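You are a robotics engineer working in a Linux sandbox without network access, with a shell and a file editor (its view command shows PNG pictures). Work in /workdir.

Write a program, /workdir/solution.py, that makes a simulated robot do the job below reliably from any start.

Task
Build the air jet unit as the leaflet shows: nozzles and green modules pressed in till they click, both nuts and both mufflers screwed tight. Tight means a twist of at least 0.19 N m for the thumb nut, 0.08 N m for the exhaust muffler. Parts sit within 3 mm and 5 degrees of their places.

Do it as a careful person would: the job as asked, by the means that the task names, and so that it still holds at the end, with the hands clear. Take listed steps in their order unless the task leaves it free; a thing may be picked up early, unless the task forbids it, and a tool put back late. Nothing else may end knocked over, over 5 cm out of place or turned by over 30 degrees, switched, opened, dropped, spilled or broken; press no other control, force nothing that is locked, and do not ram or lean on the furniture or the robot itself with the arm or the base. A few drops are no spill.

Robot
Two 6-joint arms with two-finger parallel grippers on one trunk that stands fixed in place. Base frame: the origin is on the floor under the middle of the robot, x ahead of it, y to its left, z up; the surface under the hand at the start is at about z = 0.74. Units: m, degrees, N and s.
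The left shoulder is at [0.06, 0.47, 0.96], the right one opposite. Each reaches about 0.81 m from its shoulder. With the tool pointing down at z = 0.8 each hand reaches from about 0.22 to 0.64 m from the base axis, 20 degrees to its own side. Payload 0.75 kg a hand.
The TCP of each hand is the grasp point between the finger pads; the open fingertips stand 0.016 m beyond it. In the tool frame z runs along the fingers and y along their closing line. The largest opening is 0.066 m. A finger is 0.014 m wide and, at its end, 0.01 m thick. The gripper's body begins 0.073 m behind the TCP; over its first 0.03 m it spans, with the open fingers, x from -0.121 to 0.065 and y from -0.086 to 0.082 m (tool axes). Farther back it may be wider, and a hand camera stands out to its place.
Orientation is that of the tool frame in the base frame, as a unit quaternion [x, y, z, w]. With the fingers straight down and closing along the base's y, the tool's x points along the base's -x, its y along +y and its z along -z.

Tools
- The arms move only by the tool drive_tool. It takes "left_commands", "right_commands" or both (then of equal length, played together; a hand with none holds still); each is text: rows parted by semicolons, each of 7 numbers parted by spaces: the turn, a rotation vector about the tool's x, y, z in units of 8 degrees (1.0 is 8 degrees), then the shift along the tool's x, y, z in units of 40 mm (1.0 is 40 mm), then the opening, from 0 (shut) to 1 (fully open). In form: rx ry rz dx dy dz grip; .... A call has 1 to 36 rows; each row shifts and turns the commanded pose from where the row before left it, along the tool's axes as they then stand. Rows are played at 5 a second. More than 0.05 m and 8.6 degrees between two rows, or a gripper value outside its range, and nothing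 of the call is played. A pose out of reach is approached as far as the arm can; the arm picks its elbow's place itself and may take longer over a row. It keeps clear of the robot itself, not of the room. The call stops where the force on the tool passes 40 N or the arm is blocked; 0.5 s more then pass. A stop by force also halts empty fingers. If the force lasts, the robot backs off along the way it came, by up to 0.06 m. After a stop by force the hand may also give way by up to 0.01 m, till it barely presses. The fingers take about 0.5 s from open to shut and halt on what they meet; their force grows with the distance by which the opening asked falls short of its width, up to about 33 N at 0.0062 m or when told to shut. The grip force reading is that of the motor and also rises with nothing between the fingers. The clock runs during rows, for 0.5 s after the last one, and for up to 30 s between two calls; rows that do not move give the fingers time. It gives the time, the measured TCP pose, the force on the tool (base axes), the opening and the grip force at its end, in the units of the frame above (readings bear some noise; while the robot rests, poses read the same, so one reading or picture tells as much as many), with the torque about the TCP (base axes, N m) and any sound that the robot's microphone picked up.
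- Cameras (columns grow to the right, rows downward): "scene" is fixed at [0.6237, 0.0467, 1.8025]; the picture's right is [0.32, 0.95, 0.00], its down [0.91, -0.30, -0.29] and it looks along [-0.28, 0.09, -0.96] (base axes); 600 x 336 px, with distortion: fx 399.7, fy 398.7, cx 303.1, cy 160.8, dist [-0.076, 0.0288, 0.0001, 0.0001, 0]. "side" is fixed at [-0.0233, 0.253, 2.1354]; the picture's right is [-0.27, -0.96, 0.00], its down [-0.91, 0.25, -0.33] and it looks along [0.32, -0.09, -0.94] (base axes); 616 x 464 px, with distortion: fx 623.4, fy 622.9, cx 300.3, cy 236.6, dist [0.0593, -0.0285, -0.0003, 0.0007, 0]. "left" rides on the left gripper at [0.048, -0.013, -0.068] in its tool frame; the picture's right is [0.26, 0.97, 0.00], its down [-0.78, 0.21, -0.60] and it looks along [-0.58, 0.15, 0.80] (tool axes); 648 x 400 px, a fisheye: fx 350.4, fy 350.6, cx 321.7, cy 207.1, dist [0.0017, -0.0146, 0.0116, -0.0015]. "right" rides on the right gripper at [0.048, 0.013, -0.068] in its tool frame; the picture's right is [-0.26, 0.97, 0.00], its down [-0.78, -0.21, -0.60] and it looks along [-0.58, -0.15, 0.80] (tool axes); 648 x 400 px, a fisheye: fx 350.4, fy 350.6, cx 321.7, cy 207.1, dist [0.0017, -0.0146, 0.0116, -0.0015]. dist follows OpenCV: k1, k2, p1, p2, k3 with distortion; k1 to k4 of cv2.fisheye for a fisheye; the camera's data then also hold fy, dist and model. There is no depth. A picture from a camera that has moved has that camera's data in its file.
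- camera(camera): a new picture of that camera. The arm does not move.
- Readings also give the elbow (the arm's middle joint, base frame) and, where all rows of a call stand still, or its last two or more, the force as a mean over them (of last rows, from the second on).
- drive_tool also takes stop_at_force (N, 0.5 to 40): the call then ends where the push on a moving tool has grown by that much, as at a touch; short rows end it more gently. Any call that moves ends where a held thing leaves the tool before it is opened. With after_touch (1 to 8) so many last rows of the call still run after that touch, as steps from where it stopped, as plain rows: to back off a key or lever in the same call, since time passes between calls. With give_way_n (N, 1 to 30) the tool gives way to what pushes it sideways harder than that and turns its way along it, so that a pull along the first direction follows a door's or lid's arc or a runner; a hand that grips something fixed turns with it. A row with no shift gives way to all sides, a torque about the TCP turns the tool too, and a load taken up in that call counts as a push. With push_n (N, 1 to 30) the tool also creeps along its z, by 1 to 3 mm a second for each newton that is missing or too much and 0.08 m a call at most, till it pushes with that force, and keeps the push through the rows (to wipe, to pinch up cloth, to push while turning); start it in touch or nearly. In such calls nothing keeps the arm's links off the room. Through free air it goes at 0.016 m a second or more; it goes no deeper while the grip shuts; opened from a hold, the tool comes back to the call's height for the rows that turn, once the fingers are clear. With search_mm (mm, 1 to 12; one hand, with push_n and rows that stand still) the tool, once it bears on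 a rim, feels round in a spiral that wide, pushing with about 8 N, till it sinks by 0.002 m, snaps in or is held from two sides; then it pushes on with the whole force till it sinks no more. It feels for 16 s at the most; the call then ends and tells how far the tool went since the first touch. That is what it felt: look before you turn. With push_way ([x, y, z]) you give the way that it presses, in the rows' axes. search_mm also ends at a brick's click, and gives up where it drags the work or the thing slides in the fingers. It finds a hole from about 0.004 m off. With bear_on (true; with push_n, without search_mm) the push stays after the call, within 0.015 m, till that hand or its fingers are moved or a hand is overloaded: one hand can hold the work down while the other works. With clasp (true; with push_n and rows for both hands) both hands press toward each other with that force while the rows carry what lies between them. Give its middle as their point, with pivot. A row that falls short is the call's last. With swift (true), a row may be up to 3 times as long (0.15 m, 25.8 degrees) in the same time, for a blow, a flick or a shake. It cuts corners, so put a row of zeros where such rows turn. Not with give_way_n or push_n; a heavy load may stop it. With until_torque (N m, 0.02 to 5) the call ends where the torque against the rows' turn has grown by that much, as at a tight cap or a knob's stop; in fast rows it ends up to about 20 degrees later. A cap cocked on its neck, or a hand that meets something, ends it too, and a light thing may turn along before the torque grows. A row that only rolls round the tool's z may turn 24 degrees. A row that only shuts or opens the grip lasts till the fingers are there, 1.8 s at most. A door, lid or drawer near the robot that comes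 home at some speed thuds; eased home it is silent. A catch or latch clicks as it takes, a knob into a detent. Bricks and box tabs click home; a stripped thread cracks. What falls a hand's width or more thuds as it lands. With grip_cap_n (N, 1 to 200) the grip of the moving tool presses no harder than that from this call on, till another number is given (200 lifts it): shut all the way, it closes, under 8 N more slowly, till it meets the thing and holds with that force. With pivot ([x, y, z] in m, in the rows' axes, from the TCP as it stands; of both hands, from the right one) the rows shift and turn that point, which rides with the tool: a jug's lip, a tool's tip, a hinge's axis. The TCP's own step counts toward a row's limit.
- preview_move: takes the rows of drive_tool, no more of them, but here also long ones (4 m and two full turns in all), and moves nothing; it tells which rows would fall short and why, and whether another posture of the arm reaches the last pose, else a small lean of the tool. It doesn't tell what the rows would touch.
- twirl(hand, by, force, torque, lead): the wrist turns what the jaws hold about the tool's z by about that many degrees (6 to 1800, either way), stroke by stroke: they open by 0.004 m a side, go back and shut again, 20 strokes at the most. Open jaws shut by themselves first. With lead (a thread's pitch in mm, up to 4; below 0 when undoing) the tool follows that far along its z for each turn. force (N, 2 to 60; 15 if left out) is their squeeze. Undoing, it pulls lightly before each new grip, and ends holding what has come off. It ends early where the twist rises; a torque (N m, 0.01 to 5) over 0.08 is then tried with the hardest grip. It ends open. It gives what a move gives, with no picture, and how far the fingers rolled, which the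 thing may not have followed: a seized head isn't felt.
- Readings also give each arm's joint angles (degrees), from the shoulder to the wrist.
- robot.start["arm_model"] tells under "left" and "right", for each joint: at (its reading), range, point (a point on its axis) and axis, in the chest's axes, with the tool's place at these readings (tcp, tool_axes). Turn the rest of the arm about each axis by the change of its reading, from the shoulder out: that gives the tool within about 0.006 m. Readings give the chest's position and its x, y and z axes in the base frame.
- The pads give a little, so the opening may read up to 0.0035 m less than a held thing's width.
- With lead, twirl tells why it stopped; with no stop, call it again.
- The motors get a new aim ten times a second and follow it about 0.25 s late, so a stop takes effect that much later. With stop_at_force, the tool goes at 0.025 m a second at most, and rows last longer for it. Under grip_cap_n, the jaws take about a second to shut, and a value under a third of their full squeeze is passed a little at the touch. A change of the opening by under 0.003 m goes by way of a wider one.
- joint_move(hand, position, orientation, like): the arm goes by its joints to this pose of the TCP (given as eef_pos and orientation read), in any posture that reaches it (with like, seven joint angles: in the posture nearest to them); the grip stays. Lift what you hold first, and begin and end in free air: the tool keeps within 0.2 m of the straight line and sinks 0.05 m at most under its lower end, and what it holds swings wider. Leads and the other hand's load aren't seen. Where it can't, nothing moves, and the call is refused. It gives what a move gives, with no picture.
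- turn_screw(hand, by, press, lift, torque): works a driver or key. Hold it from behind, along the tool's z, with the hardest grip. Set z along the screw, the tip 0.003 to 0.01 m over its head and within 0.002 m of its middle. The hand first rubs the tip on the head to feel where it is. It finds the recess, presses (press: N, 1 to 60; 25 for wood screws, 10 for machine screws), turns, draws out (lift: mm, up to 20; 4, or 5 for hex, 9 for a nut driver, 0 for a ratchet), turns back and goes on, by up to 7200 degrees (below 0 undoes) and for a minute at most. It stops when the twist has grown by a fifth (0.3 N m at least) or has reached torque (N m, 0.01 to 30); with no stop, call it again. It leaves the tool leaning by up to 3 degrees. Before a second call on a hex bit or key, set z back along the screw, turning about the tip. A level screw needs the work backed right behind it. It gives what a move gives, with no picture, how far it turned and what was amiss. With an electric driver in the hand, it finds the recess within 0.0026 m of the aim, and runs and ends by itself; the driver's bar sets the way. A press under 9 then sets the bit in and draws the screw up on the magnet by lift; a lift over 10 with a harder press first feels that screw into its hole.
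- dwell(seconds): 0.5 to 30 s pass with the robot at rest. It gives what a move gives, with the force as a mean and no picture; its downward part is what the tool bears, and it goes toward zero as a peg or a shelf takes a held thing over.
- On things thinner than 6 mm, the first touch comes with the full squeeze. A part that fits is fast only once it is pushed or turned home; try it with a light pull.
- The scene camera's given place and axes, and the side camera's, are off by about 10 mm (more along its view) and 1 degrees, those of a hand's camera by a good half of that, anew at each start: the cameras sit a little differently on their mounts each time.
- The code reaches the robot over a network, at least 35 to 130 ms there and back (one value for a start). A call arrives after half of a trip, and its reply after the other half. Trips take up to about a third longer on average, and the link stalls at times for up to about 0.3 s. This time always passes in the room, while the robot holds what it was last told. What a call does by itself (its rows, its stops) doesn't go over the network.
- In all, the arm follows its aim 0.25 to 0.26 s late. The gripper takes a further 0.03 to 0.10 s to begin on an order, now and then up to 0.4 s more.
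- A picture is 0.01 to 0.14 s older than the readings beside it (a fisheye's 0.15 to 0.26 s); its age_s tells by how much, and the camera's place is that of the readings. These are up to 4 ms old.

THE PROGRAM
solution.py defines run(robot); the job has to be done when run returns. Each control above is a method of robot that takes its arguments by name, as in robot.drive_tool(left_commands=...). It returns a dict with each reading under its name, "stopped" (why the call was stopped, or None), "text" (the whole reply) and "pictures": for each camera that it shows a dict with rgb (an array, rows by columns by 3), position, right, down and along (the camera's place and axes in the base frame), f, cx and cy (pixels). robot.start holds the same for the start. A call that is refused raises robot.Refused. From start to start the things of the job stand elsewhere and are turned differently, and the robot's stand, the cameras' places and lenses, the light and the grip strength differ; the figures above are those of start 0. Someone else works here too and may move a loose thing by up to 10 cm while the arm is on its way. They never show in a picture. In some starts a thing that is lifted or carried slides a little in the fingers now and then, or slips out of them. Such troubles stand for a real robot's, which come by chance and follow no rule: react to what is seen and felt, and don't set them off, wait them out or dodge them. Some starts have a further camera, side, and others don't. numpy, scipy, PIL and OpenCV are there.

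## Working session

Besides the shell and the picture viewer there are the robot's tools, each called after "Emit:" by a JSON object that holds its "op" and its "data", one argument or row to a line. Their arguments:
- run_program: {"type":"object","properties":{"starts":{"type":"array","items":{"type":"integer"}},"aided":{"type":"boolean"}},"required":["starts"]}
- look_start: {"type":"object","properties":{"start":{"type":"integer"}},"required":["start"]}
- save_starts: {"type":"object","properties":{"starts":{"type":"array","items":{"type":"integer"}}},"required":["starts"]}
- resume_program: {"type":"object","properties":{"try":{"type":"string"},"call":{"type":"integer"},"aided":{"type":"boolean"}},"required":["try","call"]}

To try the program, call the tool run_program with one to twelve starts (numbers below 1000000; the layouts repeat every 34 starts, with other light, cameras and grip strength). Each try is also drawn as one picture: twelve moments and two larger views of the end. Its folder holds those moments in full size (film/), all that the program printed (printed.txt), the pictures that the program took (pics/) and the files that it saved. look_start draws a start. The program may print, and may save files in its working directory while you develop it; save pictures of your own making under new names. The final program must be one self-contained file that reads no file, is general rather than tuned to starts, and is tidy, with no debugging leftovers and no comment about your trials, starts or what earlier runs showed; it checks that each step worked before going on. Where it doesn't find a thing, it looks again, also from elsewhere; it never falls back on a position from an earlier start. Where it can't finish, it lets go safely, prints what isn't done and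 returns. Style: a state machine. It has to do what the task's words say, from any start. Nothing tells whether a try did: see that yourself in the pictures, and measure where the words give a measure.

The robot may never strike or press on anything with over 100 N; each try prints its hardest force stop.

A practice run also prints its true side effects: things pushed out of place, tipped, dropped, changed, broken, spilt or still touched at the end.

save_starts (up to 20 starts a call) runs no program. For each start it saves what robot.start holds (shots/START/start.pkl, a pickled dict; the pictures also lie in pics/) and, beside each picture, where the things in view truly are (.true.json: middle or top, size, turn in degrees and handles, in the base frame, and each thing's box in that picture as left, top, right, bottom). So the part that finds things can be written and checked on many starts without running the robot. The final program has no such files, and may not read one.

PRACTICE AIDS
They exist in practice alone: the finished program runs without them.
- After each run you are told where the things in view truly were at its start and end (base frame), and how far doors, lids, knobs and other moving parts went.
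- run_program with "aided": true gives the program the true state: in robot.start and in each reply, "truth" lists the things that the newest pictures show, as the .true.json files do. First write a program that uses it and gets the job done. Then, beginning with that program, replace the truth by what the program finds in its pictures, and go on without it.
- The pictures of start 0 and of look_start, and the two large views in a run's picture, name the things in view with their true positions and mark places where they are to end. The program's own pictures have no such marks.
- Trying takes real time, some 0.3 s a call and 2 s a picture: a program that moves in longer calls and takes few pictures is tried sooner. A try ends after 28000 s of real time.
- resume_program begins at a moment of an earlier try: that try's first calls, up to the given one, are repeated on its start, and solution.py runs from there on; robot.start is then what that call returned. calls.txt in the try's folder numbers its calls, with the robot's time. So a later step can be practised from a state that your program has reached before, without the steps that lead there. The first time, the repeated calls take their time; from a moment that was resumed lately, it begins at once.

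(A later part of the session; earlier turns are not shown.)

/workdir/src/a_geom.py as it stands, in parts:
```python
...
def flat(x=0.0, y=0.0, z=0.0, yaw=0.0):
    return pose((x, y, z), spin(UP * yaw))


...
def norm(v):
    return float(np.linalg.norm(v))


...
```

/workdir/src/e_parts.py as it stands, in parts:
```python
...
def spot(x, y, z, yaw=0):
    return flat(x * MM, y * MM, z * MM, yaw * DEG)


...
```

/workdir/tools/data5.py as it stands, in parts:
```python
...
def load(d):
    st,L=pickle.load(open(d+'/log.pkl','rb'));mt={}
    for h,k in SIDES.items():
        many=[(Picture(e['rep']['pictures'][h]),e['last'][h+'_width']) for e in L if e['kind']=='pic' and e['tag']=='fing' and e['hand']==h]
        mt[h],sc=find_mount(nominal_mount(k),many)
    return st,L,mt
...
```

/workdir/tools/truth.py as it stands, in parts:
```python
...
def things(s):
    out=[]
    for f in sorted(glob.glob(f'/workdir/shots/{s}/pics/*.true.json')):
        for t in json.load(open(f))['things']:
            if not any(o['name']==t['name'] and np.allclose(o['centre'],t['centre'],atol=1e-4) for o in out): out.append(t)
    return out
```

```bash
cd /workdir && cat exp.py && cat solution.py
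```

```text
import sys; sys.path.insert(0,'/workdir/src')
from h_sight import *
def down(p,yaw,pitch=0.0): return pose(p,about(2,yaw)@TOOL_DOWN@about(1,pitch))
def radial(arm,p,roll=0,pitch=0):
    o=np.array(p)-arm.shoulder; return down(p,math.atan2(o[1],o[0])+roll*DEG,pitch*DEG)
class X:
    def __init__(s,robot):
        s.r=robot;s.b=Belief();s.L=Arm(robot,s.b,'left');s.R=Arm(robot,s.b,'right')
        tr=robot.start['truth'];get=lambda n:[t for t in tr if t['name']==n]
        m=get('valve manifold')[0];s.M=Thing(s.b,MANIFOLD,flat(*m['centre'][:2],TABLE,m['yaw']*DEG),3*MM,1*DEG)
        nz=get('air nozzle');c=np.mean([t['centre'] for t in nz],0)
        s.T=Thing(s.b,TRAY,flat(c[0],c[1],TABLE,(nz[0]['yaw']-180)*DEG),3*MM,1*DEG,[Rider(*x) for x in TRAY_SEATS])
        s.loose=[Thing(s.b,k,flat(*t['centre'][:2],TABLE,t['yaw']*DEG),3*MM,2*DEG) for n,k in (('solenoid valve',VALVE),('clamp bar',BAR),('thumb nut',NUT)) for t in get(n)]
    def calibrate(s,arm,thing,pts):
        shots=[]
        for p,g in zip(pts,(1,.7,.4,.15,1,1,1)):
            arm.grip=g;arm.go(p,rest=3);pic=arm.shoot();shots.append((pic,arm.width,arm.joints))
        arm.mount,sc=find_mount(arm.mount,[x[:2] for x in shots]);log('mount',arm.name,sc,step_of(inv(nominal_mount(arm.side))@arm.mount)/np.repeat([MM,DEG],3))
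        P=s.b.spread.copy()
        for k in range(2):
            s.b.spread=P.copy()
            for pic,w,j in shots:
                pic.marks=[];arm.joints,arm.width=j,w;s.b.fade(arm.wander,0,WANDER)
                observe(arm,pic,thing,least=.4)
                if k: overlay(pic,'cal')
            log('offsets',arm.offsets()/DEG)
    def look(s,arm,*things,tag='look'):
        pic=arm.shoot();ok=True
        for t in things:
            t.loosen(.3*MM,.1*DEG);ok&=observe(arm,pic,t,[b for o in (s.M,s.T) if o is not t for b in o.bodies()])
        if arm.load: observe_load(arm,pic,s.M.bodies()+s.T.bodies())
        overlay(pic,tag);return ok
    def say(s,arm,tag):
        r=arm.reply;log(tag,'t',r['t'],'tool',arm.tool()[:3,3]*1000,'F',arm.force,'w',arm.width*1000,'ff',r[arm.name+'_finger_force'],extra(r)[:100] if not r['stopped'] else '')
    def yaw_for(s,arm,pairs,yaws):
        def cost(y): return max(abs(inverse(arm.shoulder,p@down((0,0,.03),y))[0][5]) for p in pairs)
        return min(yaws,key=cost)
    def pick(s,arm,thing,rider,yaw,across,tilt=0):
        kind=rider.kind if rider else thing.kind
        part=lambda:thing.at()@(rider.at if rider else np.eye(4))
        G=down(np.array(kind.hold)*MM,yaw,-tilt*DEG)
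        arm.grip=min(1,(across+16)*MM/FULL_OPENING)
        arm.go(shifted(arm.tool(),UP*max(0,.87-arm.tool()[2,3])),shifted(part()@G,UP*.07),shifted(part()@G,UP*.035),rest=2);s.look(arm,thing,tag='hover')
        arm.go(shifted(part()@G,UP*.001),stride=.012);arm.settle(part()@G,within=(1.2,1.5,1.5))
        arm.open_to(0);s.say(arm,'shut')
        at=inv(arm.tool())@part();at[1,3]-=apply(at,np.array(kind.hold)*MM)[1]
        arm.load=Load(kind,at,spread_of((1.5,.4,1.5),(1,2,1)))
        if rider: thing.riders=[r for r in thing.riders if r is not rider]
        T=arm.tool();arm.go(shifted(T,UP*.012),stride=.004,free=False);log('lift',(arm.tool()-T)[:3,3]*1000);arm.go(shifted(T,UP*.05),rest=2);s.say(arm,'lifted');s.look(arm,tag='held')
    def hover(s,arm,seat,rim,within=(.6,1.2,.7)):
        want=lambda h:shifted(s.M.at()@seat,UP*(rim+h)*MM)@inv(arm.load.at)
        arm.go(shifted(arm.tool(),UP*max(0,.87-arm.tool()[2,3])),want(45),want(12),rest=2);s.look(arm,s.M,tag='over')
        arm.go(want(3),stride=.005)
        for k in range(2):
            arm.settle(want(2.5),arm.load.at[:3,3],within)
            arm.drive([STILL]);s.look(arm,s.M,tag='near');s.where(arm,seat)
            if norm(arm.miss(want(2.5),arm.load.at[:3,3])[:2])<(within[0]+.2)*MM: break
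    def where(s,arm,seat): log('  part in seat',step_of(inv(s.M.at()@seat)@arm.tool()@arm.load.at)/np.repeat([MM,DEG],3))
    def push(s,arm,seat,rows=3,**kw):
        arm.drive([STILL]*rows,**kw);s.say(arm,'push %s'%kw);s.look(arm,s.M,tag='pushed');s.where(arm,seat)
    def release(s,arm,seat,across,up=True):
        arm.open_to((across+8)*MM,rest=1);s.say(arm,'open')
        s.M.riders.append(Rider(arm.load.kind,seat));arm.load=None
        if up: T=arm.tool();arm.go(shifted(T,UP*.045),stride=.012,rest=2);log('up',(arm.tool()-T)[:3,3]*1000);s.look(arm,s.M,tag='done')
    def start_left(s):
        L=s.L;M=s.M.at()
        s.R.go(radial(s.R,[.3,-.4,1.0]))
        c=M[:3,3]
        s.calibrate(L,s.M,[radial(L,[c[0]+x,c[1]+y,z],r,p) for x,y,z,r,p in((0,0,.93,0,0),(.03,.05,.88,60,0),(0,-.03,.88,-60,0),(0,0,.9,0,-20),(0,0,.87,120,0))])
import sys; sys.path.insert(0,'/workdir')
from exp import *
def run(robot):
    s=X(robot);L=s.L;s.start_left()
    near=lambda k:min((r for r in s.T.riders if r.kind is k),key=lambda r:norm((s.T.at()@r.at)[:3,3]-L.shoulder))
    def sink(seat,depth,stride=.003):
        T=shifted(s.M.at()@seat,-UP*depth*MM)@inv(L.load.at);L.go(T,stride=stride,free=False,rest=2);s.say(L,'sunk');s.look(L,s.M,tag='sunk');s.where(L,seat)
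        return (inv(s.M.at()@seat)@L.tool()@L.load.at)[2,3]
    def tz(): return float(np.array(L.reply['left_wrist_torque'])@L.read[:3,2])
    def roll(deg,step=24,**kw):
        n=math.ceil(abs(deg)/step);return L.drive([np.r_[0,0,0,0,0,deg/n*DEG]]*n,**kw)
    def truth(name):
        r=robot.camera(camera='left');return [np.array(t['centre'])*1000 for t in r.get('truth',[]) if t['name']==name]
    def screw(kind,seat,name,across,high,light):
        for k in range(16):
            p=apply(s.M.at()@seat,np.array(kind.hold)*MM)+UP*high*MM
            if k:
                roll(-160-L.joints[5]/DEG)
                T=pose(p,about(2,yaw_of(L.tool()[:3,:3]@TOOL_DOWN))@TOOL_DOWN);L.settle(T,within=(.8,1.5,5),tries=4)
                L.open_to(0)
            z0=L.tool()[:3,3];F0=L.force
            roll(10);t0=tz()
            ok=roll(160-L.joints[5]/DEG,until_torque=light)
            log('stroke',k,'t',L.reply['t'],'q5',L.joints[5]/DEG,'tz',t0,tz(),'moved',(L.tool()[:3,3]-z0)*1000,'F',F0,L.force,'w',L.width*1000,extra(L.reply)[:150])
            if not ok:
                for j in range(14):
                    roll(4);log('   creep',j,'q5',L.joints[5]/DEG,'cmd',inverse(L.shoulder,L.aim)[0][5]/DEG,'tz',tz(),'F',L.force,extra(L.reply)[:60])
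                    if 'crack' in L.reply['text'] or L.joints[5]>170*DEG: break
            L.open_to((across+10)*MM,rest=1);L.load=None;L.drive([STILL]*2)
            pic=L.shoot();at=s.M.at()@shifted(seat,UP*high*MM)
            fit=match(pic,L.camera(),[Body(kind.solids,at)],L.shades()+s.M.bodies(),at,spread_of((.7,.7,2),.3));overlay(pic,'screw')
            log('   seen high',high+fit.step[2]/MM,fit.step[:2]/MM,fit.score,fit.count,truth(name))
            if fit.score>.5: high+=fit.step[2]/MM
            if not ok and high<1.5: break
        s.M.riders.append(Rider(kind,seat));T=L.tool();L.go(shifted(T,UP*.045),stride=.012,rest=2)
    def low_roll(part,seat):
        yaw=s.yaw_for(L,[part],np.arange(8)*45*DEG)
        turn=min(np.arange(36)*10*DEG,key=lambda a:abs(inverse(L.shoulder,s.M.at()@seat@down((0,0,.03),yaw+a))[0][5]+150*DEG))
        return yaw,seat@flat(yaw=turn)
    for v,(k,seat) in zip([t for t in s.loose if t.kind is VALVE][::2],UNIT_SEATS[4:8:3]):
        yaw=s.yaw_for(L,[v.at(),s.M.at()@seat],[90*DEG,-90*DEG])
        s.pick(L,v,None,yaw,24);s.hover(L,seat,6)
        if sink(seat,2)>1.5*MM: s.push(L,seat,push_n=8,search_mm=3)
        s.release(L,seat,24)
    v=[t for t in s.loose if t.kind is BAR][0];seat=spot(0,18,45)
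    yaw,flip=min(((y,f) for y in (0,math.pi) for f in (0,math.pi)),key=lambda a:max(abs(inverse(L.shoulder,p@down((0,0,.03),a[0]))[0][5]) for p in (v.at(),s.M.at()@seat@flat(yaw=a[1]))))
    seat=seat@flat(yaw=flip)
    s.pick(L,v,None,yaw,18);s.hover(L,seat,23,(.5,1.2,.2))
    if sink(seat,-14)>19*MM: s.push(L,seat,push_n=6,search_mm=2)
    if sink(seat,1)>3*MM: s.push(L,seat,push_n=6,search_mm=2);sink(seat,1)
    s.release(L,seat,18)
    v=[t for t in s.loose if t.kind is NUT][0];seat=min((spot(x,18,55) for x in(-105,105)),key=lambda a:norm((s.M.at()@a)[:3,3]-L.shoulder))
    yaw,seat=low_roll(v.at(),seat)
    s.pick(L,v,None,yaw,26);s.hover(L,seat,12)
    if sink(seat,-7)>11*MM: s.push(L,seat,push_n=6,search_mm=2)
    log('=====nut')
    screw(NUT,seat,'thumb nut',26,9,.1)
    r=near(MUFFLER);seat=min((a for k,a in UNIT_SEATS[15:]),key=lambda a:norm((s.M.at()@a)[:3,3]-L.shoulder));yaw,seat=low_roll(s.T.at()@r.at,seat)
    if norm((s.T.at()@r.at)[:2,3]-L.shoulder[:2])>.595: return
    s.pick(L,s.T,r,yaw,17);s.hover(L,seat,7)
    if sink(seat,-1)>6*MM: s.push(L,seat,push_n=6,search_mm=2)
    log('=====muffler')
    screw(MUFFLER,seat,'exhaust muffler',17,3.4,.05)
    print('.'*2400)
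```

```bash
cd /workdir && cat tools/truth.py tools/top.py tools/tfind.py tools/tplan.py tools/sheet.py; ls runs; ls shots/0 shots/0/pics; python3 -c "
import json
d=json.load(open('shots/0/pics/000_scene.true.json'))
print(type(d)); 
for t in (d if isinstance(d,list) else d.get('things',d)): print(t)
" | head -30
```

```text
import json,glob,numpy as np
def things(s):
    out=[]
    for f in sorted(glob.glob(f'/workdir/shots/{s}/pics/*.true.json')):
        for t in json.load(open(f))['things']:
            if not any(o['name']==t['name'] and np.allclose(o['centre'],t['centre'],atol=1e-4) for o in out): out.append(t)
    return out
import sys,pickle; sys.path[:0]=['/workdir/src','/workdir/tools']
from h_sight import *
from truth import things
from sheet import sheet
def top(s,cam='scene',res=.0028,z=.745):
    d=pickle.load(open(f'/workdir/shots/{s}/start.pkl','rb'))
    p=Picture(d['pictures'][cam])
    Y,X=np.meshgrid(np.arange(.85,-.55,-res),np.arange(1.0,.1,-res))
    u=p.project(apply(inv(p.given),np.dstack([X,Y,X*0+z])))
    im=np.clip(p.sample(u)[...,::-1]*255*p.inside(u,0)[...,None],0,255).astype(np.uint8).copy()
    px=lambda x,y:(int((.85-y)/res),int((1.0-x)/res))
    for sy in(.47,-.47): cv2.circle(im,px(.06,sy),int(.59/res),(0,255,255),1,cv2.LINE_AA)
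    return im
if __name__=='__main__':
    S=[int(a) for a in sys.argv[2:]]
    sheet([top(s,sys.argv[1]) for s in S],'/workdir/v/a.png',3,1,[str(s) for s in S])
import sys,pickle,json,time; sys.path[:0]=['/workdir/src','/workdir/tools']
from i_find import *
from truth import things
cam=sys.argv[1]
base=flat(z=TABLE)
B={'valve manifold':([Body(MANIFOLD.solids,base)],360),'tray':([Body(TRAY.solids,base)]+[Body(k.solids,base@a) for k,a in TRAY_SEATS],360),'solenoid valve':([Body(VALVE.solids,base)],360),'clamp bar':([Body(BAR.solids,base)],180),'thumb nut':([Body(NUT.solids,base)],0)}
for s in range(int(sys.argv[2]),int(sys.argv[3])):
    d=pickle.load(open(f'/workdir/shots/{s}/start.pkl','rb'));p=Picture(d['pictures'][cam]);T=things(s)
    nz=[t for t in T if t['name']=='air nozzle'];T.append(dict(name='tray',centre=np.mean([t['centre'] for t in nz],0),yaw=nz[0]['yaw']-180))
    sh=()
    if cam!='scene':
        sh=[Body(finger_shades(.066),p.given@inv(nominal_mount(SIDES[cam])))]
    t0=time.time();line=[]
    for n,(b,turns) in B.items():
        o=[]
        for sc,at in sightings(p,p.given,b,turns,sh,.3)[:6]:
            t=min((t for t in T if t['name']==n),key=lambda t:norm(at[:2,3]-t['centre'][:2]));e=norm(at[:2,3]-t['centre'][:2])*1000
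            o.append('%d(%d,%d)'%(sc*100,e,wrap(yaw_of(at)/DEG-t['yaw'],turns or 1e-9)) if e<60 else '%d[%.2f,%.2f]'%(sc*100,*at[:2,3]))
        line.append(n.split()[-1][:3]+' '+' '.join(o))
    print(s,' | '.join(line),'%.1fs'%(time.time()-t0))
import sys,pickle,json,time; sys.path[:0]=['/workdir/src','/workdir/tools']
from j_plan import *
from truth import things
class A:
    def __init__(s,n): s.name=n;s.shoulder=np.array([.06,.47*SIDES[n],.96])
    def offsets(s): return np.zeros(6)
arms=[A('left'),A('right')]
def layout(s):
    T=things(s);g=lambda n:[flat(*t['centre'][:2],TABLE,t['yaw']*DEG) for t in T if t['name']==n]
    M=g('valve manifold')[0]@spot(0,-2.5,0);nz=g('air nozzle');tray=flat(*np.mean([a[:3,3] for a in nz],0),yaw_of(nz[0])+math.pi)
    parts=[(k,tray@a) for k,a in TRAY_SEATS]+[(VALVE,a) for a in g('solenoid valve')]+[(BAR,a) for a in g('clamp bar')]+[(NUT,a) for a in g('thumb nut')]
    d=pickle.load(open(f'/workdir/shots/{s}/start.pkl','rb'));p=Picture(d['pictures']['scene'])
    c=[a for sc,a in sightings(p,p.given,[Body(NUT.solids,flat(z=TABLE))],0,(),.6) if norm((a-parts[-1][1])[:2,3])>.04]
    parts.append((NUT,shifted(c[0],UP*TABLE) if c else shifted(tray@spot(110,0,0),[0,0,0])))
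    return M,tray,parts
for s in map(int,sys.argv[1:]):
    M,tray,parts=layout(s);fixed=[Body(MANIFOLD.solids,M),Body(TRAY.solids,tray)]
    pts=np.vstack([apply(at,so.corners) for sol,at in fixed+[Body(k.solids,a) for k,a in parts] for so in sol])
    m=np.zeros(BENCH_SHAPE,np.uint8);cv2.fillConvexPoly(m,cv2.convexHull(((pts[:,:2]-BENCH_LOW)[:,::-1]/CELL).astype(np.int32)),1)
    P=bench_points(TABLE);tab=(m>0)|((P[...,0]>pts[:,0].min())&(P[...,0]<.56)&(P[...,1]>-.3)&(P[...,1]<.6))
    air=cv2.dilate((tab|(P[...,0]<.3)).astype(np.uint8),disc(.04));air=(cv2.distanceTransform(air,2,5)-cv2.distanceTransform(1-air,2,5))*CELL
    st=P[::10,::10][cv2.erode(tab.astype(np.uint8),disc(.01))[::10,::10]>0]
    out=[];t0=time.time()
    for kind,seat in UNIT_SEATS:
        cand=[i for i,(k,a) in enumerate(parts) if k is kind];i=min(cand,key=lambda i:norm(parts[i][1][:2,3]-arms[0].shoulder[:2]));place=parts.pop(i)[1]
        room=Room(fixed+[Body(k.solids,a) for k,a in parts],air)
        stands=np.array([pose(p) for p in st]+([M@l for l in UNIT_LEDGES] if kind not in(VALVE,BAR) else []))
        R=Route(arms,room,kind,M@seat,stands);txt=''
        for hop in range(4):
            pr,arm,g,tw=R.pick(place)
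            if hop==0: txt='%.1f'%pr
            if not np.isfinite(pr): break
            _,place,done=R.drop(arm,g);txt+='%s%d%s'%(arm.name[0].upper(),round(tilt_of(g.at)/DEG),('*' if g.price else '')+('' if done else '^' if place[2,3]>.75 else '_'))
            if done: break
        fixed.append(Body(kind.solids,M@seat));out.append(kind.name[:2]+txt)
    print(s,' '.join(out),'%.0fs'%(time.time()-t0),flush=True)
import cv2, numpy as np, sys
def sheet(files, out, cols=3, scale=1.0, labels=None):
    ims=[cv2.imread(f) if isinstance(f,str) else f for f in files]
    ims=[cv2.resize(i,None,fx=scale,fy=scale,interpolation=cv2.INTER_CUBIC if scale>1 else cv2.INTER_AREA) for i in ims]
    H=max(i.shape[0] for i in ims); W=max(i.shape[1] for i in ims)
    rows=(len(ims)+cols-1)//cols
    S=np.zeros((rows*H,cols*W,3),np.uint8)
    for k,i in enumerate(ims):
        r,c=divmod(k,cols); S[r*H:r*H+i.shape[0],c*W:c*W+i.shape[1]]=i
        l=labels[k] if labels else (files[k][-28:] if isinstance(files[k],str) else str(k))
        cv2.putText(S,l,(c*W+3,r*H+14),cv2.FONT_HERSHEY_SIMPLEX,0.45,(0,255,255),1,cv2.LINE_AA)
    cv2.imwrite(out,S)
if __name__=='__main__':
    sheet(sys.argv[4:],sys.argv[1],int(sys.argv[2]),float(sys.argv[3]))
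003_start0
004_start0
005_start0
005_start13
005_start7
005_start9
006_start5
007_start2
008_start2
008_start22
008_start3
008_start31
009_start2
010_start2
011_start2
011_start31
012_start2
012_start31
013_start2
013_start31
shots/0:
pics
start.pkl

shots/0/pics:
000_left.json
000_left.png
000_left.true.json
000_right.json
000_right.png
000_right.true.json
000_scene.json
000_scene.png
000_scene.true.json
000_side.json
000_side.png
000_side.true.json
<class 'dict'>
{'name': 'valve manifold', 'centre': [0.369, 0.171, 0.773], 'size': [0.27, 0.15, 0.067], 'yaw': 68.0, 'tilt': 0, 'foot_top_z': [0.74, 0.807], 'box': [267, 147, 371, 209]}
{'name': 'solenoid valve', 'centre': [0.433, 0.552, 0.756], 'size': [0.024, 0.06, 0.033], 'yaw': 164.0, 'tilt': 0, 'foot_top_z': [0.74, 0.773], 'box': [444, 150, 471, 163]}
{'name': 'solenoid valve', 'centre': [0.358, 0.386, 0.756], 'size': [0.024, 0.06, 0.033], 'yaw': 155.0, 'tilt': 0, 'foot_top_z': [0.74, 0.773], 'box': [380, 144, 404, 156]}
{'name': 'solenoid valve', 'centre': [0.551, 0.079, 0.756], 'size': [0.024, 0.06, 0.033], 'yaw': -119.0, 'tilt': 0, 'foot_top_z': [0.74, 0.773], 'box': [301, 241, 315, 267]}
{'name': 'solenoid valve', 'centre': [0.452, 0.396, 0.756], 'size': [0.024, 0.06, 0.033], 'yaw': 72.0, 'tilt': 0, 'foot_top_z': [0.74, 0.773], 'box': [402, 169, 415, 193]}
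{'name': 'clamp bar', 'centre': [0.56, 0.26, 0.745], 'size': [0.236, 0.018, 0.01], 'yaw': 87.0, 'tilt': 0, 'foot_top_z': [0.74, 0.75], 'box': [331, 220, 419, 250]}
{'name': 'driver module', 'centre': [0.354, -0.036, 0.764], 'size': [0.02, 0.028, 0.036], 'yaw': -109.0, 'tilt': 0, 'foot_top_z': [0.746, 0.782], 'box': [238, 189, 248, 202]}
{'name': 'air nozzle', 'centre': [0.406, -0.054, 0.763], 'size': [0.014, 0.014, 0.039], 'yaw': 161.0, 'tilt': 0, 'foot_top_z': [0.744, 0.783], 'box': [239, 213, 245, 219]}
{'name': 'driver module', 'centre': [0.339, -0.08, 0.764], 'size': [0.02, 0.028, 0.036], 'yaw': -109.0, 'tilt': 0, 'foot_top_z': [0.746, 0.782], 'box': [220, 189, 231, 202]}
{'name': 'air nozzle', 'centre': [0.391, -0.098, 0.763], 'size': [0.014, 0.014, 0.039], 'yaw': 161.0, 'tilt': 0, 'foot_top_z': [0.744, 0.783], 'box': [221, 213, 229, 219]}
{'name': 'driver module', 'centre': [0.325, -0.124, 0.764], 'size': [0.02, 0.028, 0.036], 'yaw': -109.0, 'tilt': 0, 'foot_top_z': [0.746, 0.782], 'box': [204, 189, 213, 202]}
{'name': 'air nozzle', 'centre': [0.377, -0.141, 0.763], 'size': [0.014, 0.014, 0.039], 'yaw': 161.0, 'tilt': 0, 'foot_top_z': [0.744, 0.783], 'box': [204, 213, 211, 219]}
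{'name': 'driver module', 'centre': [0.31, -0.167, 0.764], 'size': [0.02, 0.028, 0.036], 'yaw': -109.0, 'tilt': 0, 'foot_top_z': [0.746, 0.782], 'box': [186, 188, 197, 201]}
{'name': 'air nozzle', 'centre': [0.362, -0.185, 0.763], 'size': [0.014, 0.014, 0.039], 'yaw': 161.0, 'tilt': 0, 'foot_top_z': [0.744, 0.783], 'box': [186, 213, 194, 219]}
{'name': 'thumb nut', 'centre': [0.529, -0.017, 0.748], 'size': [0.026, 0.026, 0.016], 'yaw': -170.0, 'tilt': 0, 'foot_top_z': [0.74, 0.756], 'box': [265, 252, 276, 263]}
{'name': 'exhaust muffler', 'centre': [0.446, -0.092, 0.765], 'size': [0.018, 0.018, 0.037], 'yaw': 161.0, 'tilt': 0, 'foot_top_z': [0.747, 0.784], 'box': [228, 232, 237, 240]}
```

View /workdir/start0/pics/000_scene.png

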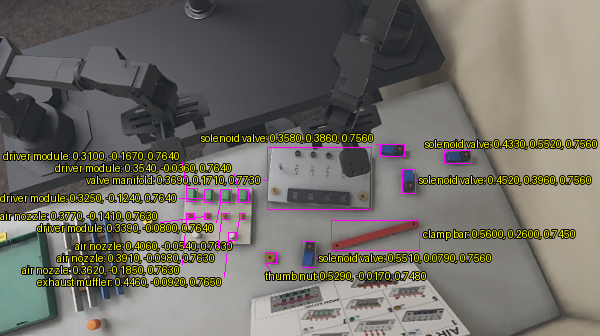

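```bash
cd /workdir && python3 tools/top.py scene 0 5 11 12 15 18 21 23 27 29 32 33
```

```text
(no output)
```

View /workdir/v/a.png

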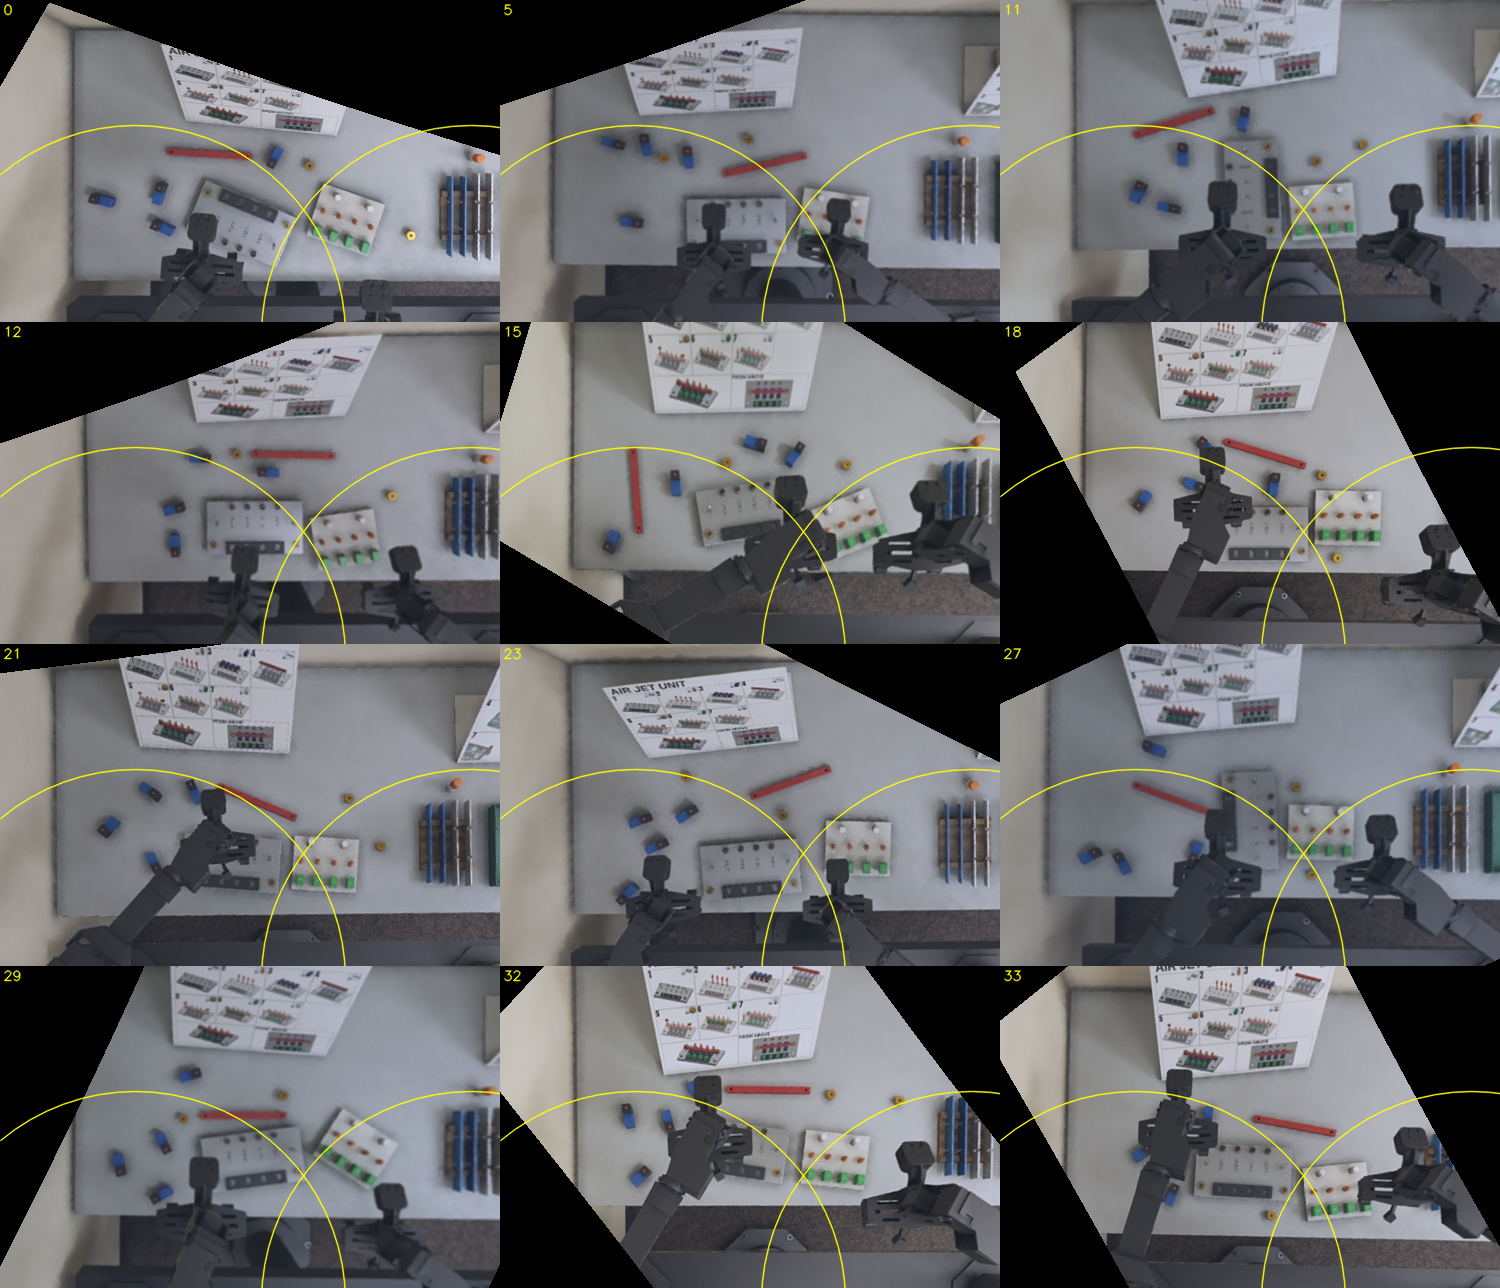

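```bash
cd /workdir && python3 - <<'E'
import sys,pickle; sys.path[:0]=['src','tools']
from j_plan import *
from truth import things
C=[];
for s in range(34):
    d=pickle.load(open(f'shots/{s}/start.pkl','rb'));C.append(d['pictures']['scene']['position'])
    T=things(s);m=[t for t in T if t['name']=='valve manifold'][0]
    M=flat(*m['centre'][:2],TABLE,m['yaw']*DEG)@spot(0,-2.5,0)
    r=[norm((M@a)[:2,3]-[.06,.47]) for k,a in UNIT_SEATS]
    print(s,m['foot_top_z'][0],'noz %.3f val %.3f nut %.3f mod %.3f muf %.3f'%(max(r[:4]),max(r[4:8]),max(r[9:11]),max(r[11:15]),max(r[15:])),end=' | ' if s%2==0 else '\n')
C=np.array(C);print(C.min(0),C.max(0))
print([k for k in d if k not in('text',)])
E
for d in runs/008_* runs/013_*; do echo $d $(stat -c %y $d/calls.txt | cut -c12-19) $(ls -tr $d/pics | head -1 | xargs -I{} stat -c %y $d/pics/{} | cut -c12-19) $(wc -l < $d/calls.txt); done; tail -5 runs/013_start2/calls.txt | cut -c1-200; grep -h "creep" runs/013_start2/printed.txt | cut -c1-110 | head -40
```

```text
0 0.74 noz 0.407 val 0.454 nut 0.467 mod 0.506 muf 0.525 | 1 0.74 noz 0.493 val 0.446 nut 0.481 mod 0.400 muf 0.442
2 0.74 noz 0.504 val 0.491 nut 0.535 mod 0.485 muf 0.538 | 3 0.74 noz 0.430 val 0.455 nut 0.487 mod 0.487 muf 0.527
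4 0.74 noz 0.501 val 0.462 nut 0.501 mod 0.425 muf 0.473 | 5 0.74 noz 0.505 val 0.467 nut 0.507 mod 0.431 muf 0.479
6 0.74 noz 0.451 val 0.482 nut 0.510 mod 0.520 muf 0.555 | 7 0.74 noz 0.434 val 0.465 nut 0.493 mod 0.502 muf 0.538
8 0.74 noz 0.432 val 0.469 nut 0.492 mod 0.511 muf 0.542 | 9 0.74 noz 0.519 val 0.480 nut 0.520 mod 0.443 muf 0.491
10 0.74 noz 0.493 val 0.452 nut 0.491 mod 0.414 muf 0.461 | 11 0.74 noz 0.542 val 0.573 nut 0.601 mod 0.610 muf 0.646
12 0.74 noz 0.557 val 0.517 nut 0.556 mod 0.478 muf 0.525 | 13 0.74 noz 0.511 val 0.474 nut 0.515 mod 0.440 muf 0.489
14 0.74 noz 0.499 val 0.455 nut 0.492 mod 0.412 muf 0.456 | 15 0.74 noz 0.601 val 0.565 nut 0.606 mod 0.531 muf 0.580
16 0.74 noz 0.501 val 0.476 nut 0.519 mod 0.455 muf 0.508 | 17 0.74 noz 0.446 val 0.469 nut 0.502 mod 0.499 muf 0.540
18 0.74 noz 0.559 val 0.521 nut 0.560 mod 0.483 muf 0.531 | 19 0.74 noz 0.540 val 0.517 nut 0.560 mod 0.498 muf 0.551
20 0.74 noz 0.445 val 0.478 nut 0.504 mod 0.518 muf 0.551 | 21 0.74 noz 0.520 val 0.476 nut 0.513 mod 0.432 muf 0.477
22 0.74 noz 0.449 val 0.414 nut 0.455 mod 0.382 muf 0.432 | 23 0.74 noz 0.544 val 0.509 nut 0.551 mod 0.477 muf 0.528
24 0.74 noz 0.482 val 0.452 nut 0.495 mod 0.426 muf 0.479 | 25 0.74 noz 0.550 val 0.516 nut 0.557 mod 0.484 muf 0.534
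26 0.74 noz 0.575 val 0.527 nut 0.560 mod 0.478 muf 0.517 | 27 0.74 noz 0.629 val 0.597 nut 0.639 mod 0.567 muf 0.618
28 0.74 noz 0.521 val 0.486 nut 0.527 mod 0.454 muf 0.504 | 29 0.74 noz 0.605 val 0.568 nut 0.609 mod 0.533 muf 0.582
30 0.74 noz 0.476 val 0.509 nut 0.535 mod 0.548 muf 0.583 | 31 0.74 noz 0.317 val 0.363 nut 0.378 mod 0.413 muf 0.435
32 0.74 noz 0.571 val 0.523 nut 0.557 mod 0.474 muf 0.514 | 33 0.74 noz 0.556 val 0.513 nut 0.550 mod 0.470 muf 0.514
[-0.1157 -0.1157  1.7243] [0.771  0.4587 2.172 ]
['stopped', 't', 'left_eef_pos', 'left_orientation', 'left_contact_force', 'left_wrist_torque', 'left_width', 'left_finger_force', 'left_joint angles', 'left_elbow', 'right_eef_pos', 'right_orientation', 'right_contact_force', 'right_wrist_torque', 'right_width', 'right_finger_force', 'right_joint angles', 'right_elbow', 'chest position', 'chest axes', 'pictures', 'arm_model']
runs/008_start2 00:00:00 00:00:00 224
runs/008_start22 00:00:00 00:00:00 221
runs/008_start3 00:00:00 00:00:00 221
runs/008_start31 00:00:00 00:00:00 220
runs/013_start2 00:00:00 00:00:00 364
runs/013_start31 00:00:00 00:00:00 258
360 482.6 s drive_tool
361 483.6 s drive_tool
362 483.7 s camera
363 483.8 s camera
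364 485.9 s drive_tool
   creep 0 q5 -77.54 cmd -76.13 tz -0.43 F [0.5 0.7 0.1] 
   creep 1 q5 -73.78 cmd -72.13 tz -0.42 F [ 0.2 -0.4  0.4] 
   creep 2 q5 -69.44 cmd -68.13 tz -0.35 F [0.1 0.1 0.9] 
   creep 3 q5 -65.52 cmd -64.13 tz -0.28 F [ 1.7 -0.8 -1.7] 
   creep 4 q5 -61.5 cmd -60.13 tz -0.23 F [ 1.3 -2.5 -1. ] 
   creep 5 q5 -57.8 cmd -56.13 tz -0.13 F [ 2.1 -1.5 -0.7] 
   creep 6 q5 -53.78 cmd -52.13 tz -0.22 F [ 1.3 -0.7 -0.1] 
   creep 7 q5 -49.87 cmd -48.13 tz -0.36 F [ 1.9 -2.1 -1.5] 
   creep 8 q5 -45.84 cmd -44.13 tz -0.46 F [ 2.6 -1.7 -1.9] 
   creep 9 q5 -41.96 cmd -40.13 tz -0.37 F [ 1.2 -3.3  0.3] 
   creep 10 q5 -37.88 cmd -36.13 tz -0.32 F [ 1.7 -2.1  0.7] 
   creep 11 q5 -33.57 cmd -32.13 tz -0.26 F [ 0.3 -1.6  0.2] 
   creep 12 q5 -29.57 cmd -28.13 tz -0.17 F [ 1.3 -1.3  0.3] 
   creep 13 q5 -25.29 cmd -24.13 tz -0.13 F [ 0.3 -1.   0.8] 
```

```bash
cd /workdir && for s in 2 31; do echo == $s; sed -n '/=====nut/,$p' runs/013_start$s/printed.txt | grep -E "stroke|creep|=====|seen high|Trace|Error" | cut -c1-175 | sed 's/array//g' | awk '/creep/{printf "%s ", $8; next} {print}' ; done | cut -c1-330 | head -90
```

```text
== 2
=====nut
stroke 0 t 146.1 q5 159.53 tz -0.05 -0.08 moved [ 1.25  1.12 -2.99] F [0.1 0.  0.9] [ 2.9 -0.4 -2.4] w 24.3 
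   seen high 4.19 [-0.9 -0.5] 0.66 75 [([338., 291., 808.])]
stroke 1 t 158.7 q5 159.78 tz -0.07 -0.09 moved [ 0.12  0.29 -0.64] F [-1.6 -0.2  0.6] [-0.6 -0.2  1.7] w 24.9 
   seen high 3.0 [-1.01 -0.61] 0.68 75 [([338., 291., 807.])]
stroke 2 t 171.1 q5 159.51 tz -0.06 -0.02 moved [ 0.05  0.07 -0.53] F [-0.8 -0.2  2.4] [ 0.1 -0.4 -0.1] w 24.6 
   seen high 1.98 [-1.05 -0.67] 0.69 76 [([338., 292., 807.])]
stroke 3 t 182.0 q5 160.57 tz -0.1 -0.03 moved [-0.12 -0.04 -0.48] F [-1.7 -0.4 -0.7] [-0.8 -0.9 -0.2] w 24.3 
   seen high 1.15 [-1.16 -0.77] 0.77 89 [([338., 292., 806.])]
stroke 4 t 194.1 q5 159.68 tz -0.05 -0.03 moved [ 0.12  0.12 -0.46] F [-1.4 -0.4 -0.4] [ 0.2  0.2 -0.1] w 24.7 
   seen high 0.15 [-1.08 -0.48] 0.68 76 [([338., 292., 805.])]
stroke 5 t 205.9 q5 160.23 tz -0.06 -0.06 moved [ 0.47  0.51 -0.71] F [-1.7  0.1  1.2] [-0.2 -0.6  0.6] w 24.5 
   seen high -0.4 [-1.03 -0.57] 0.67 74 [([338., 292., 804.])]
stroke 6 t 216.8 q5 159.59 tz -0.06 -0.09 moved [-0.15 -0.04 -0.54] F [-1.7  0.8  0.7] [-2.6  0.1  0.1] w 24.7 
   seen high -1.4 [-1.05 -0.51] 0.76 85 [([338., 292., 803.])]
stroke 7 t 226.8 q5 -80.13 tz -0.08 0.28 moved [1.03 0.96 0.13] F [0.2 1.  2.5] [ 0.7 -1.2  0. ] w 24.7 stopped in row 5 (left hand): the torque grew by the amount asked; the 
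-0.43 -0.42 -0.35 -0.28 -0.23 -0.13 -0.22 -0.36 -0.46 -0.37 -0.32 -0.26 -0.17 -0.13    seen high -2.21 [0.27 0.32] 0.59 64 [([338., 292., 803.])]
=====muffler
stroke 0 t 295.6 q5 160.52 tz -0.1 -0.07 moved [ 0.61  0.76 -0.56] F [-1.4 -0.4  7.2] [-0.4  1.   7. ] w 15.5 
   seen high 5.94 [ 0.73 -0.05] 0.26 13 [([275., 378., 749.])]
stroke 1 t 309.6 q5 159.8 tz -0.07 -0.02 moved [-0.75  0.72  0.1 ] F [ 3.2 -1.2 -1.9] [ 0.   0.3 -1.7] w 0.0 
   seen high 5.91 [ 0.82 -0.08] 0.24 12 [([275., 378., 749.])]
stroke 2 t 322.1 q5 160.34 tz -0.03 -0.03 moved [ 1.17 -1.07  1.18] F [-1.5  1.7 -0.1] [-1.2 -0.1 -0.4] w 0.1 
   seen high 5.96 [0.73 0.13] 0.29 14 [([275., 378., 749.])]
stroke 3 t 336.5 q5 159.09 tz -0.08 -0.0 moved [1.23 0.43 0.09] F [-2.6  1.1  0.3] [-0.1  0.3 -0.1] w 0.1 
   seen high 5.95 [0.73 0.01] 0.24 11 [([275., 378., 749.])]
stroke 4 t 348.2 q5 159.33 tz -0.01 -0.02 moved [-0.77  0.51 -0.15] F [-0.2  0.3  0.4] [-1.5  1.6  0.3] w 0.3 
   seen high 5.66 [0.59 0.09] 0.24 12 [([275., 378., 749.])]
stroke 5 t 360.7 q5 159.89 tz -0.05 -0.03 moved [ 1.08  1.28 -0.13] F [-1.  -0.5 -0.2] [ 0.9  0.7 -0.6] w 0.1 
   seen high 5.79 [ 0.71 -0.01] 0.24 12 [([275., 378., 749.])]
stroke 6 t 372.4 q5 160.04 tz -0.05 -0.06 moved [ 0.15 -0.17  0.08] F [-0.9 -0.3  0.6] [-1.6  0.8  0.2] w 0.0 
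   seen high 6.0 [0.66 0.11] 0.2 10 [([275., 378., 749.])]
stroke 7 t 383.5 q5 159.55 tz -0.07 -0.04 moved [ 0.09  0.19 -0.1 ] F [0.8 0.2 0.7] [ 0.3 -0.2  0.5] w 0.1 
   seen high 5.96 [0.56 0.27] 0.22 11 [([275., 378., 749.])]
stroke 8 t 394.3 q5 160.02 tz -0.02 -0.01 moved [-0.5  -0.06 -0.22] F [-0.3 -0.2  0.2] [ 0.8 -0.6  0.3] w 0.0 
   seen high 6.05 [0.7  0.16] 0.24 12 [([275., 378., 749.])]
stroke 9 t 405.9 q5 160.58 tz -0.0 0.02 moved [-0.84 -0.14 -0.23] F [ 2.4 -0.9 -2.2] [ 2.9 -2.1 -2.6] w 0.1 
   seen high 6.09 [0.79 0.19] 0.23 12 [([275., 378., 749.])]
stroke 10 t 419.5 q5 159.39 tz -0.01 0.02 moved [ 0.5   0.06 -0.28] F [-0.5  0.1  0.5] [0.  0.5 0.2] w 0.1 
   seen high 6.02 [0.69 0.12] 0.2 10 [([275., 378., 749.])]
stroke 11 t 432.1 q5 160.26 tz -0.03 -0.04 moved [ 0.75  0.73 -0.37] F [-0.7  0.8  0.2] [-1.1 -0.5  1. ] w 0.1 
   seen high 5.93 [ 0.88 -0.33] 0.24 12 [([275., 378., 749.])]
stroke 12 t 444.7 q5 160.5 tz -0.05 0.01 moved [-0.02  0.17 -0.13] F [-0.1 -0.1  0.9] [-0.9 -0.1  0.6] w 0.0 
   seen high 5.78 [0.64 0.05] 0.18 9 [([275., 378., 749.])]
stroke 13 t 457.2 q5 159.2 tz -0.07 -0.05 moved [-0.42 -0.21 -0.25] F [-0.2  0.3 -0.7] [0.1 0.4 1. ] w 0.0 
   seen high 5.88 [0.57 0.33] 0.22 10 [([275., 378., 749.])]
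stroke 14 t 469.6 q5 159.86 tz -0.04 0.01 moved [-0.04  0.69  0.31] F [-0.9 -0.2  0.8] [-1.7  0.2  0.8] w 0.1 
   seen high 6.0 [ 0.88 -0.23] 0.24 12 [([275., 378., 749.])]
stroke 15 t 481.4 q5 160.24 tz -0.04 -0.04 moved [0.5  0.17 0.11] F [ 0.1 -0.4  0.6] [-0.7 -0.7  0.9] w 0.0 
   seen high 6.05 [0.7  0.12] 0.24 12 [([275., 378., 749.])]
== 31
=====nut
stroke 0 t 136.1 q5 159.82 tz 0.0 -0.01 moved [ 0.16 -0.64 -1.65] F [0.5 0.3 1.4] [-0.2  1.   1.2] w 24.3 
   seen high 4.46 [0.02 0.31] 0.69 77 [([346., 409., 809.])]
stroke 1 t 147.8 q5 160.03 tz -0.05 -0.11 moved [-0.1 -0.3 -0.7] F [-1.9  0.3  0.3] [-2.6  0.   0.1] w 24.9 
   seen high 3.21 [-0.16  0.32] 0.64 71 [([346., 409., 808.])]
stroke 2 t 158.5 q5 160.35 tz -0.09 -0.06 moved [-0.1   0.19 -0.6 ] F [ 0.5 -0.6  0.5] [ 0.3  0.  -1.3] w 25.0 
   seen high 2.64 [-0.04  0.37] 0.6 67 [([346., 409., 807.])]
stroke 3 t 169.2 q5 159.7 tz -0.07 -0.07 moved [-0.1 -0.2 -0.6] F [-0.4  0.2 -0.1] [ 0.2 -0.2 -0.8] w 24.3 
   seen high 1.54 [-0.01  0.51] 0.67 74 [([346., 409., 806.])]
stroke 4 t 181.4 q5 160.27 tz -0.08 -0.08 moved [-0.21 -0.1  -0.9 ] F [-1.5  0.6 -0.2] [0.9 0.3 0. ] w 24.9 
   seen high 0.51 [-0.22  0.15] 0.7 74 [([346., 409., 805.])]
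stroke 5 t 191.8 q5 159.71 tz -0.02 -0.06 moved [-0.2  0.1 -0.5] F [0.6 0.2 0.5] [1.7 0.9 0.3] w 25.0 
   seen high -0.15 [-0.4   0.27] 0.68 71 [([346., 409., 804.])]
stroke 6 t 202.6 q5 159.99 tz -0.07 -0.09 moved [-0.1 -0.3 -0.6] F [0.4 0.2 0.4] [-0.6  0.3  0.5] w 24.2 
   seen high -1.22 [0.02 0.23] 0.7 72 [([346., 409., 803.])]
stroke 7 t 216.4 q5 159.31 tz -0.06 -0.1 moved [-0.2  0.3 -0.7] F [-0.3  1.1  0.8] [-0.4 -1.  -1. ] w 24.8 
   seen high -2.09 [-0.11  0.5 ] 0.65 69 [([346., 409., 803.])]
stroke 8 t 227.8 q5 159.04 tz -0.05 -0.11 moved [ 0.  -0.  -0.9] F [-0.8  0.2 -0.2] [0.1 1.1 0.8] w 24.9 
   seen high -2.94 [-0.25  0.45] 0.69 69 [([346., 409., 802.])]
stroke 9 t 236.9 q5 -76.58 tz -0.12 0.21 moved [-0.5 -0.2 -0.1] F [0.5 0.2 0.6] [ 1.5 -0.2 -0.9] w 24.4 stopped in row 4 (left hand): the torque grew by the amount asked; the 
-0.15 -0.08 -0.09 -0.07 -0.09 -0.1 -0.07 -0.1 -0.16 -0.08 -0.09 -0.1 -0.1 -0.11    seen high -3.55 [0.36 0.14] 0.69 73 [([346., 409., 801.])]
=====muffler
stroke 0 t 282.8 q5 160.24 tz -0.08 -0.07 moved [ 0.72  0.61 -0.07] F [-6.9  0.6  4.6] [-3.6  1.2  3.1] w 15.5 
   seen high 2.24 [-0.91  0.12] 0.98 49 [([410., 414., 783.])]
stroke 1 t 295.0 q5 159.95 tz -0.02 0.01 moved [ 0.   0.2 -0.7] F [-1.3  1.4 -0.1] [ 0.7  0.4 -0.2] w 15.6 
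   seen high 1.21 [-0.74  0.05] 0.98 50 [([410., 414., 782.])]
stroke 2 t 305.7 q5 160.09 tz -0.06 -0.1 moved [-0.1 -0.1 -0.7] F [-1.9 -0.1 -0.1] [ 0.2  1.2 -0.1] w 15.7 
   seen high 0.41 [-0.63  0.01] 0.98 50 [([410., 414., 781.])]
stroke 3 t 316.8 q5 -33.87 tz -0.05 0.13 moved [-0.6  0.  -0.3] F [-0.9  0.9  0.1] [ 0.2 -0.5  1. ] w 15.9 stopped in row 7 (left hand): the torque grew by the amount asked; t
-0.17 -0.13 -0.15 -0.21 -0.3 -0.36 -0.36 -0.29 -0.33 -0.38 -0.42 -0.28 -0.34 -0.36    seen high -0.26 [-0.23 -0.39] 0.93 43 [([410., 414., 781.])]
```

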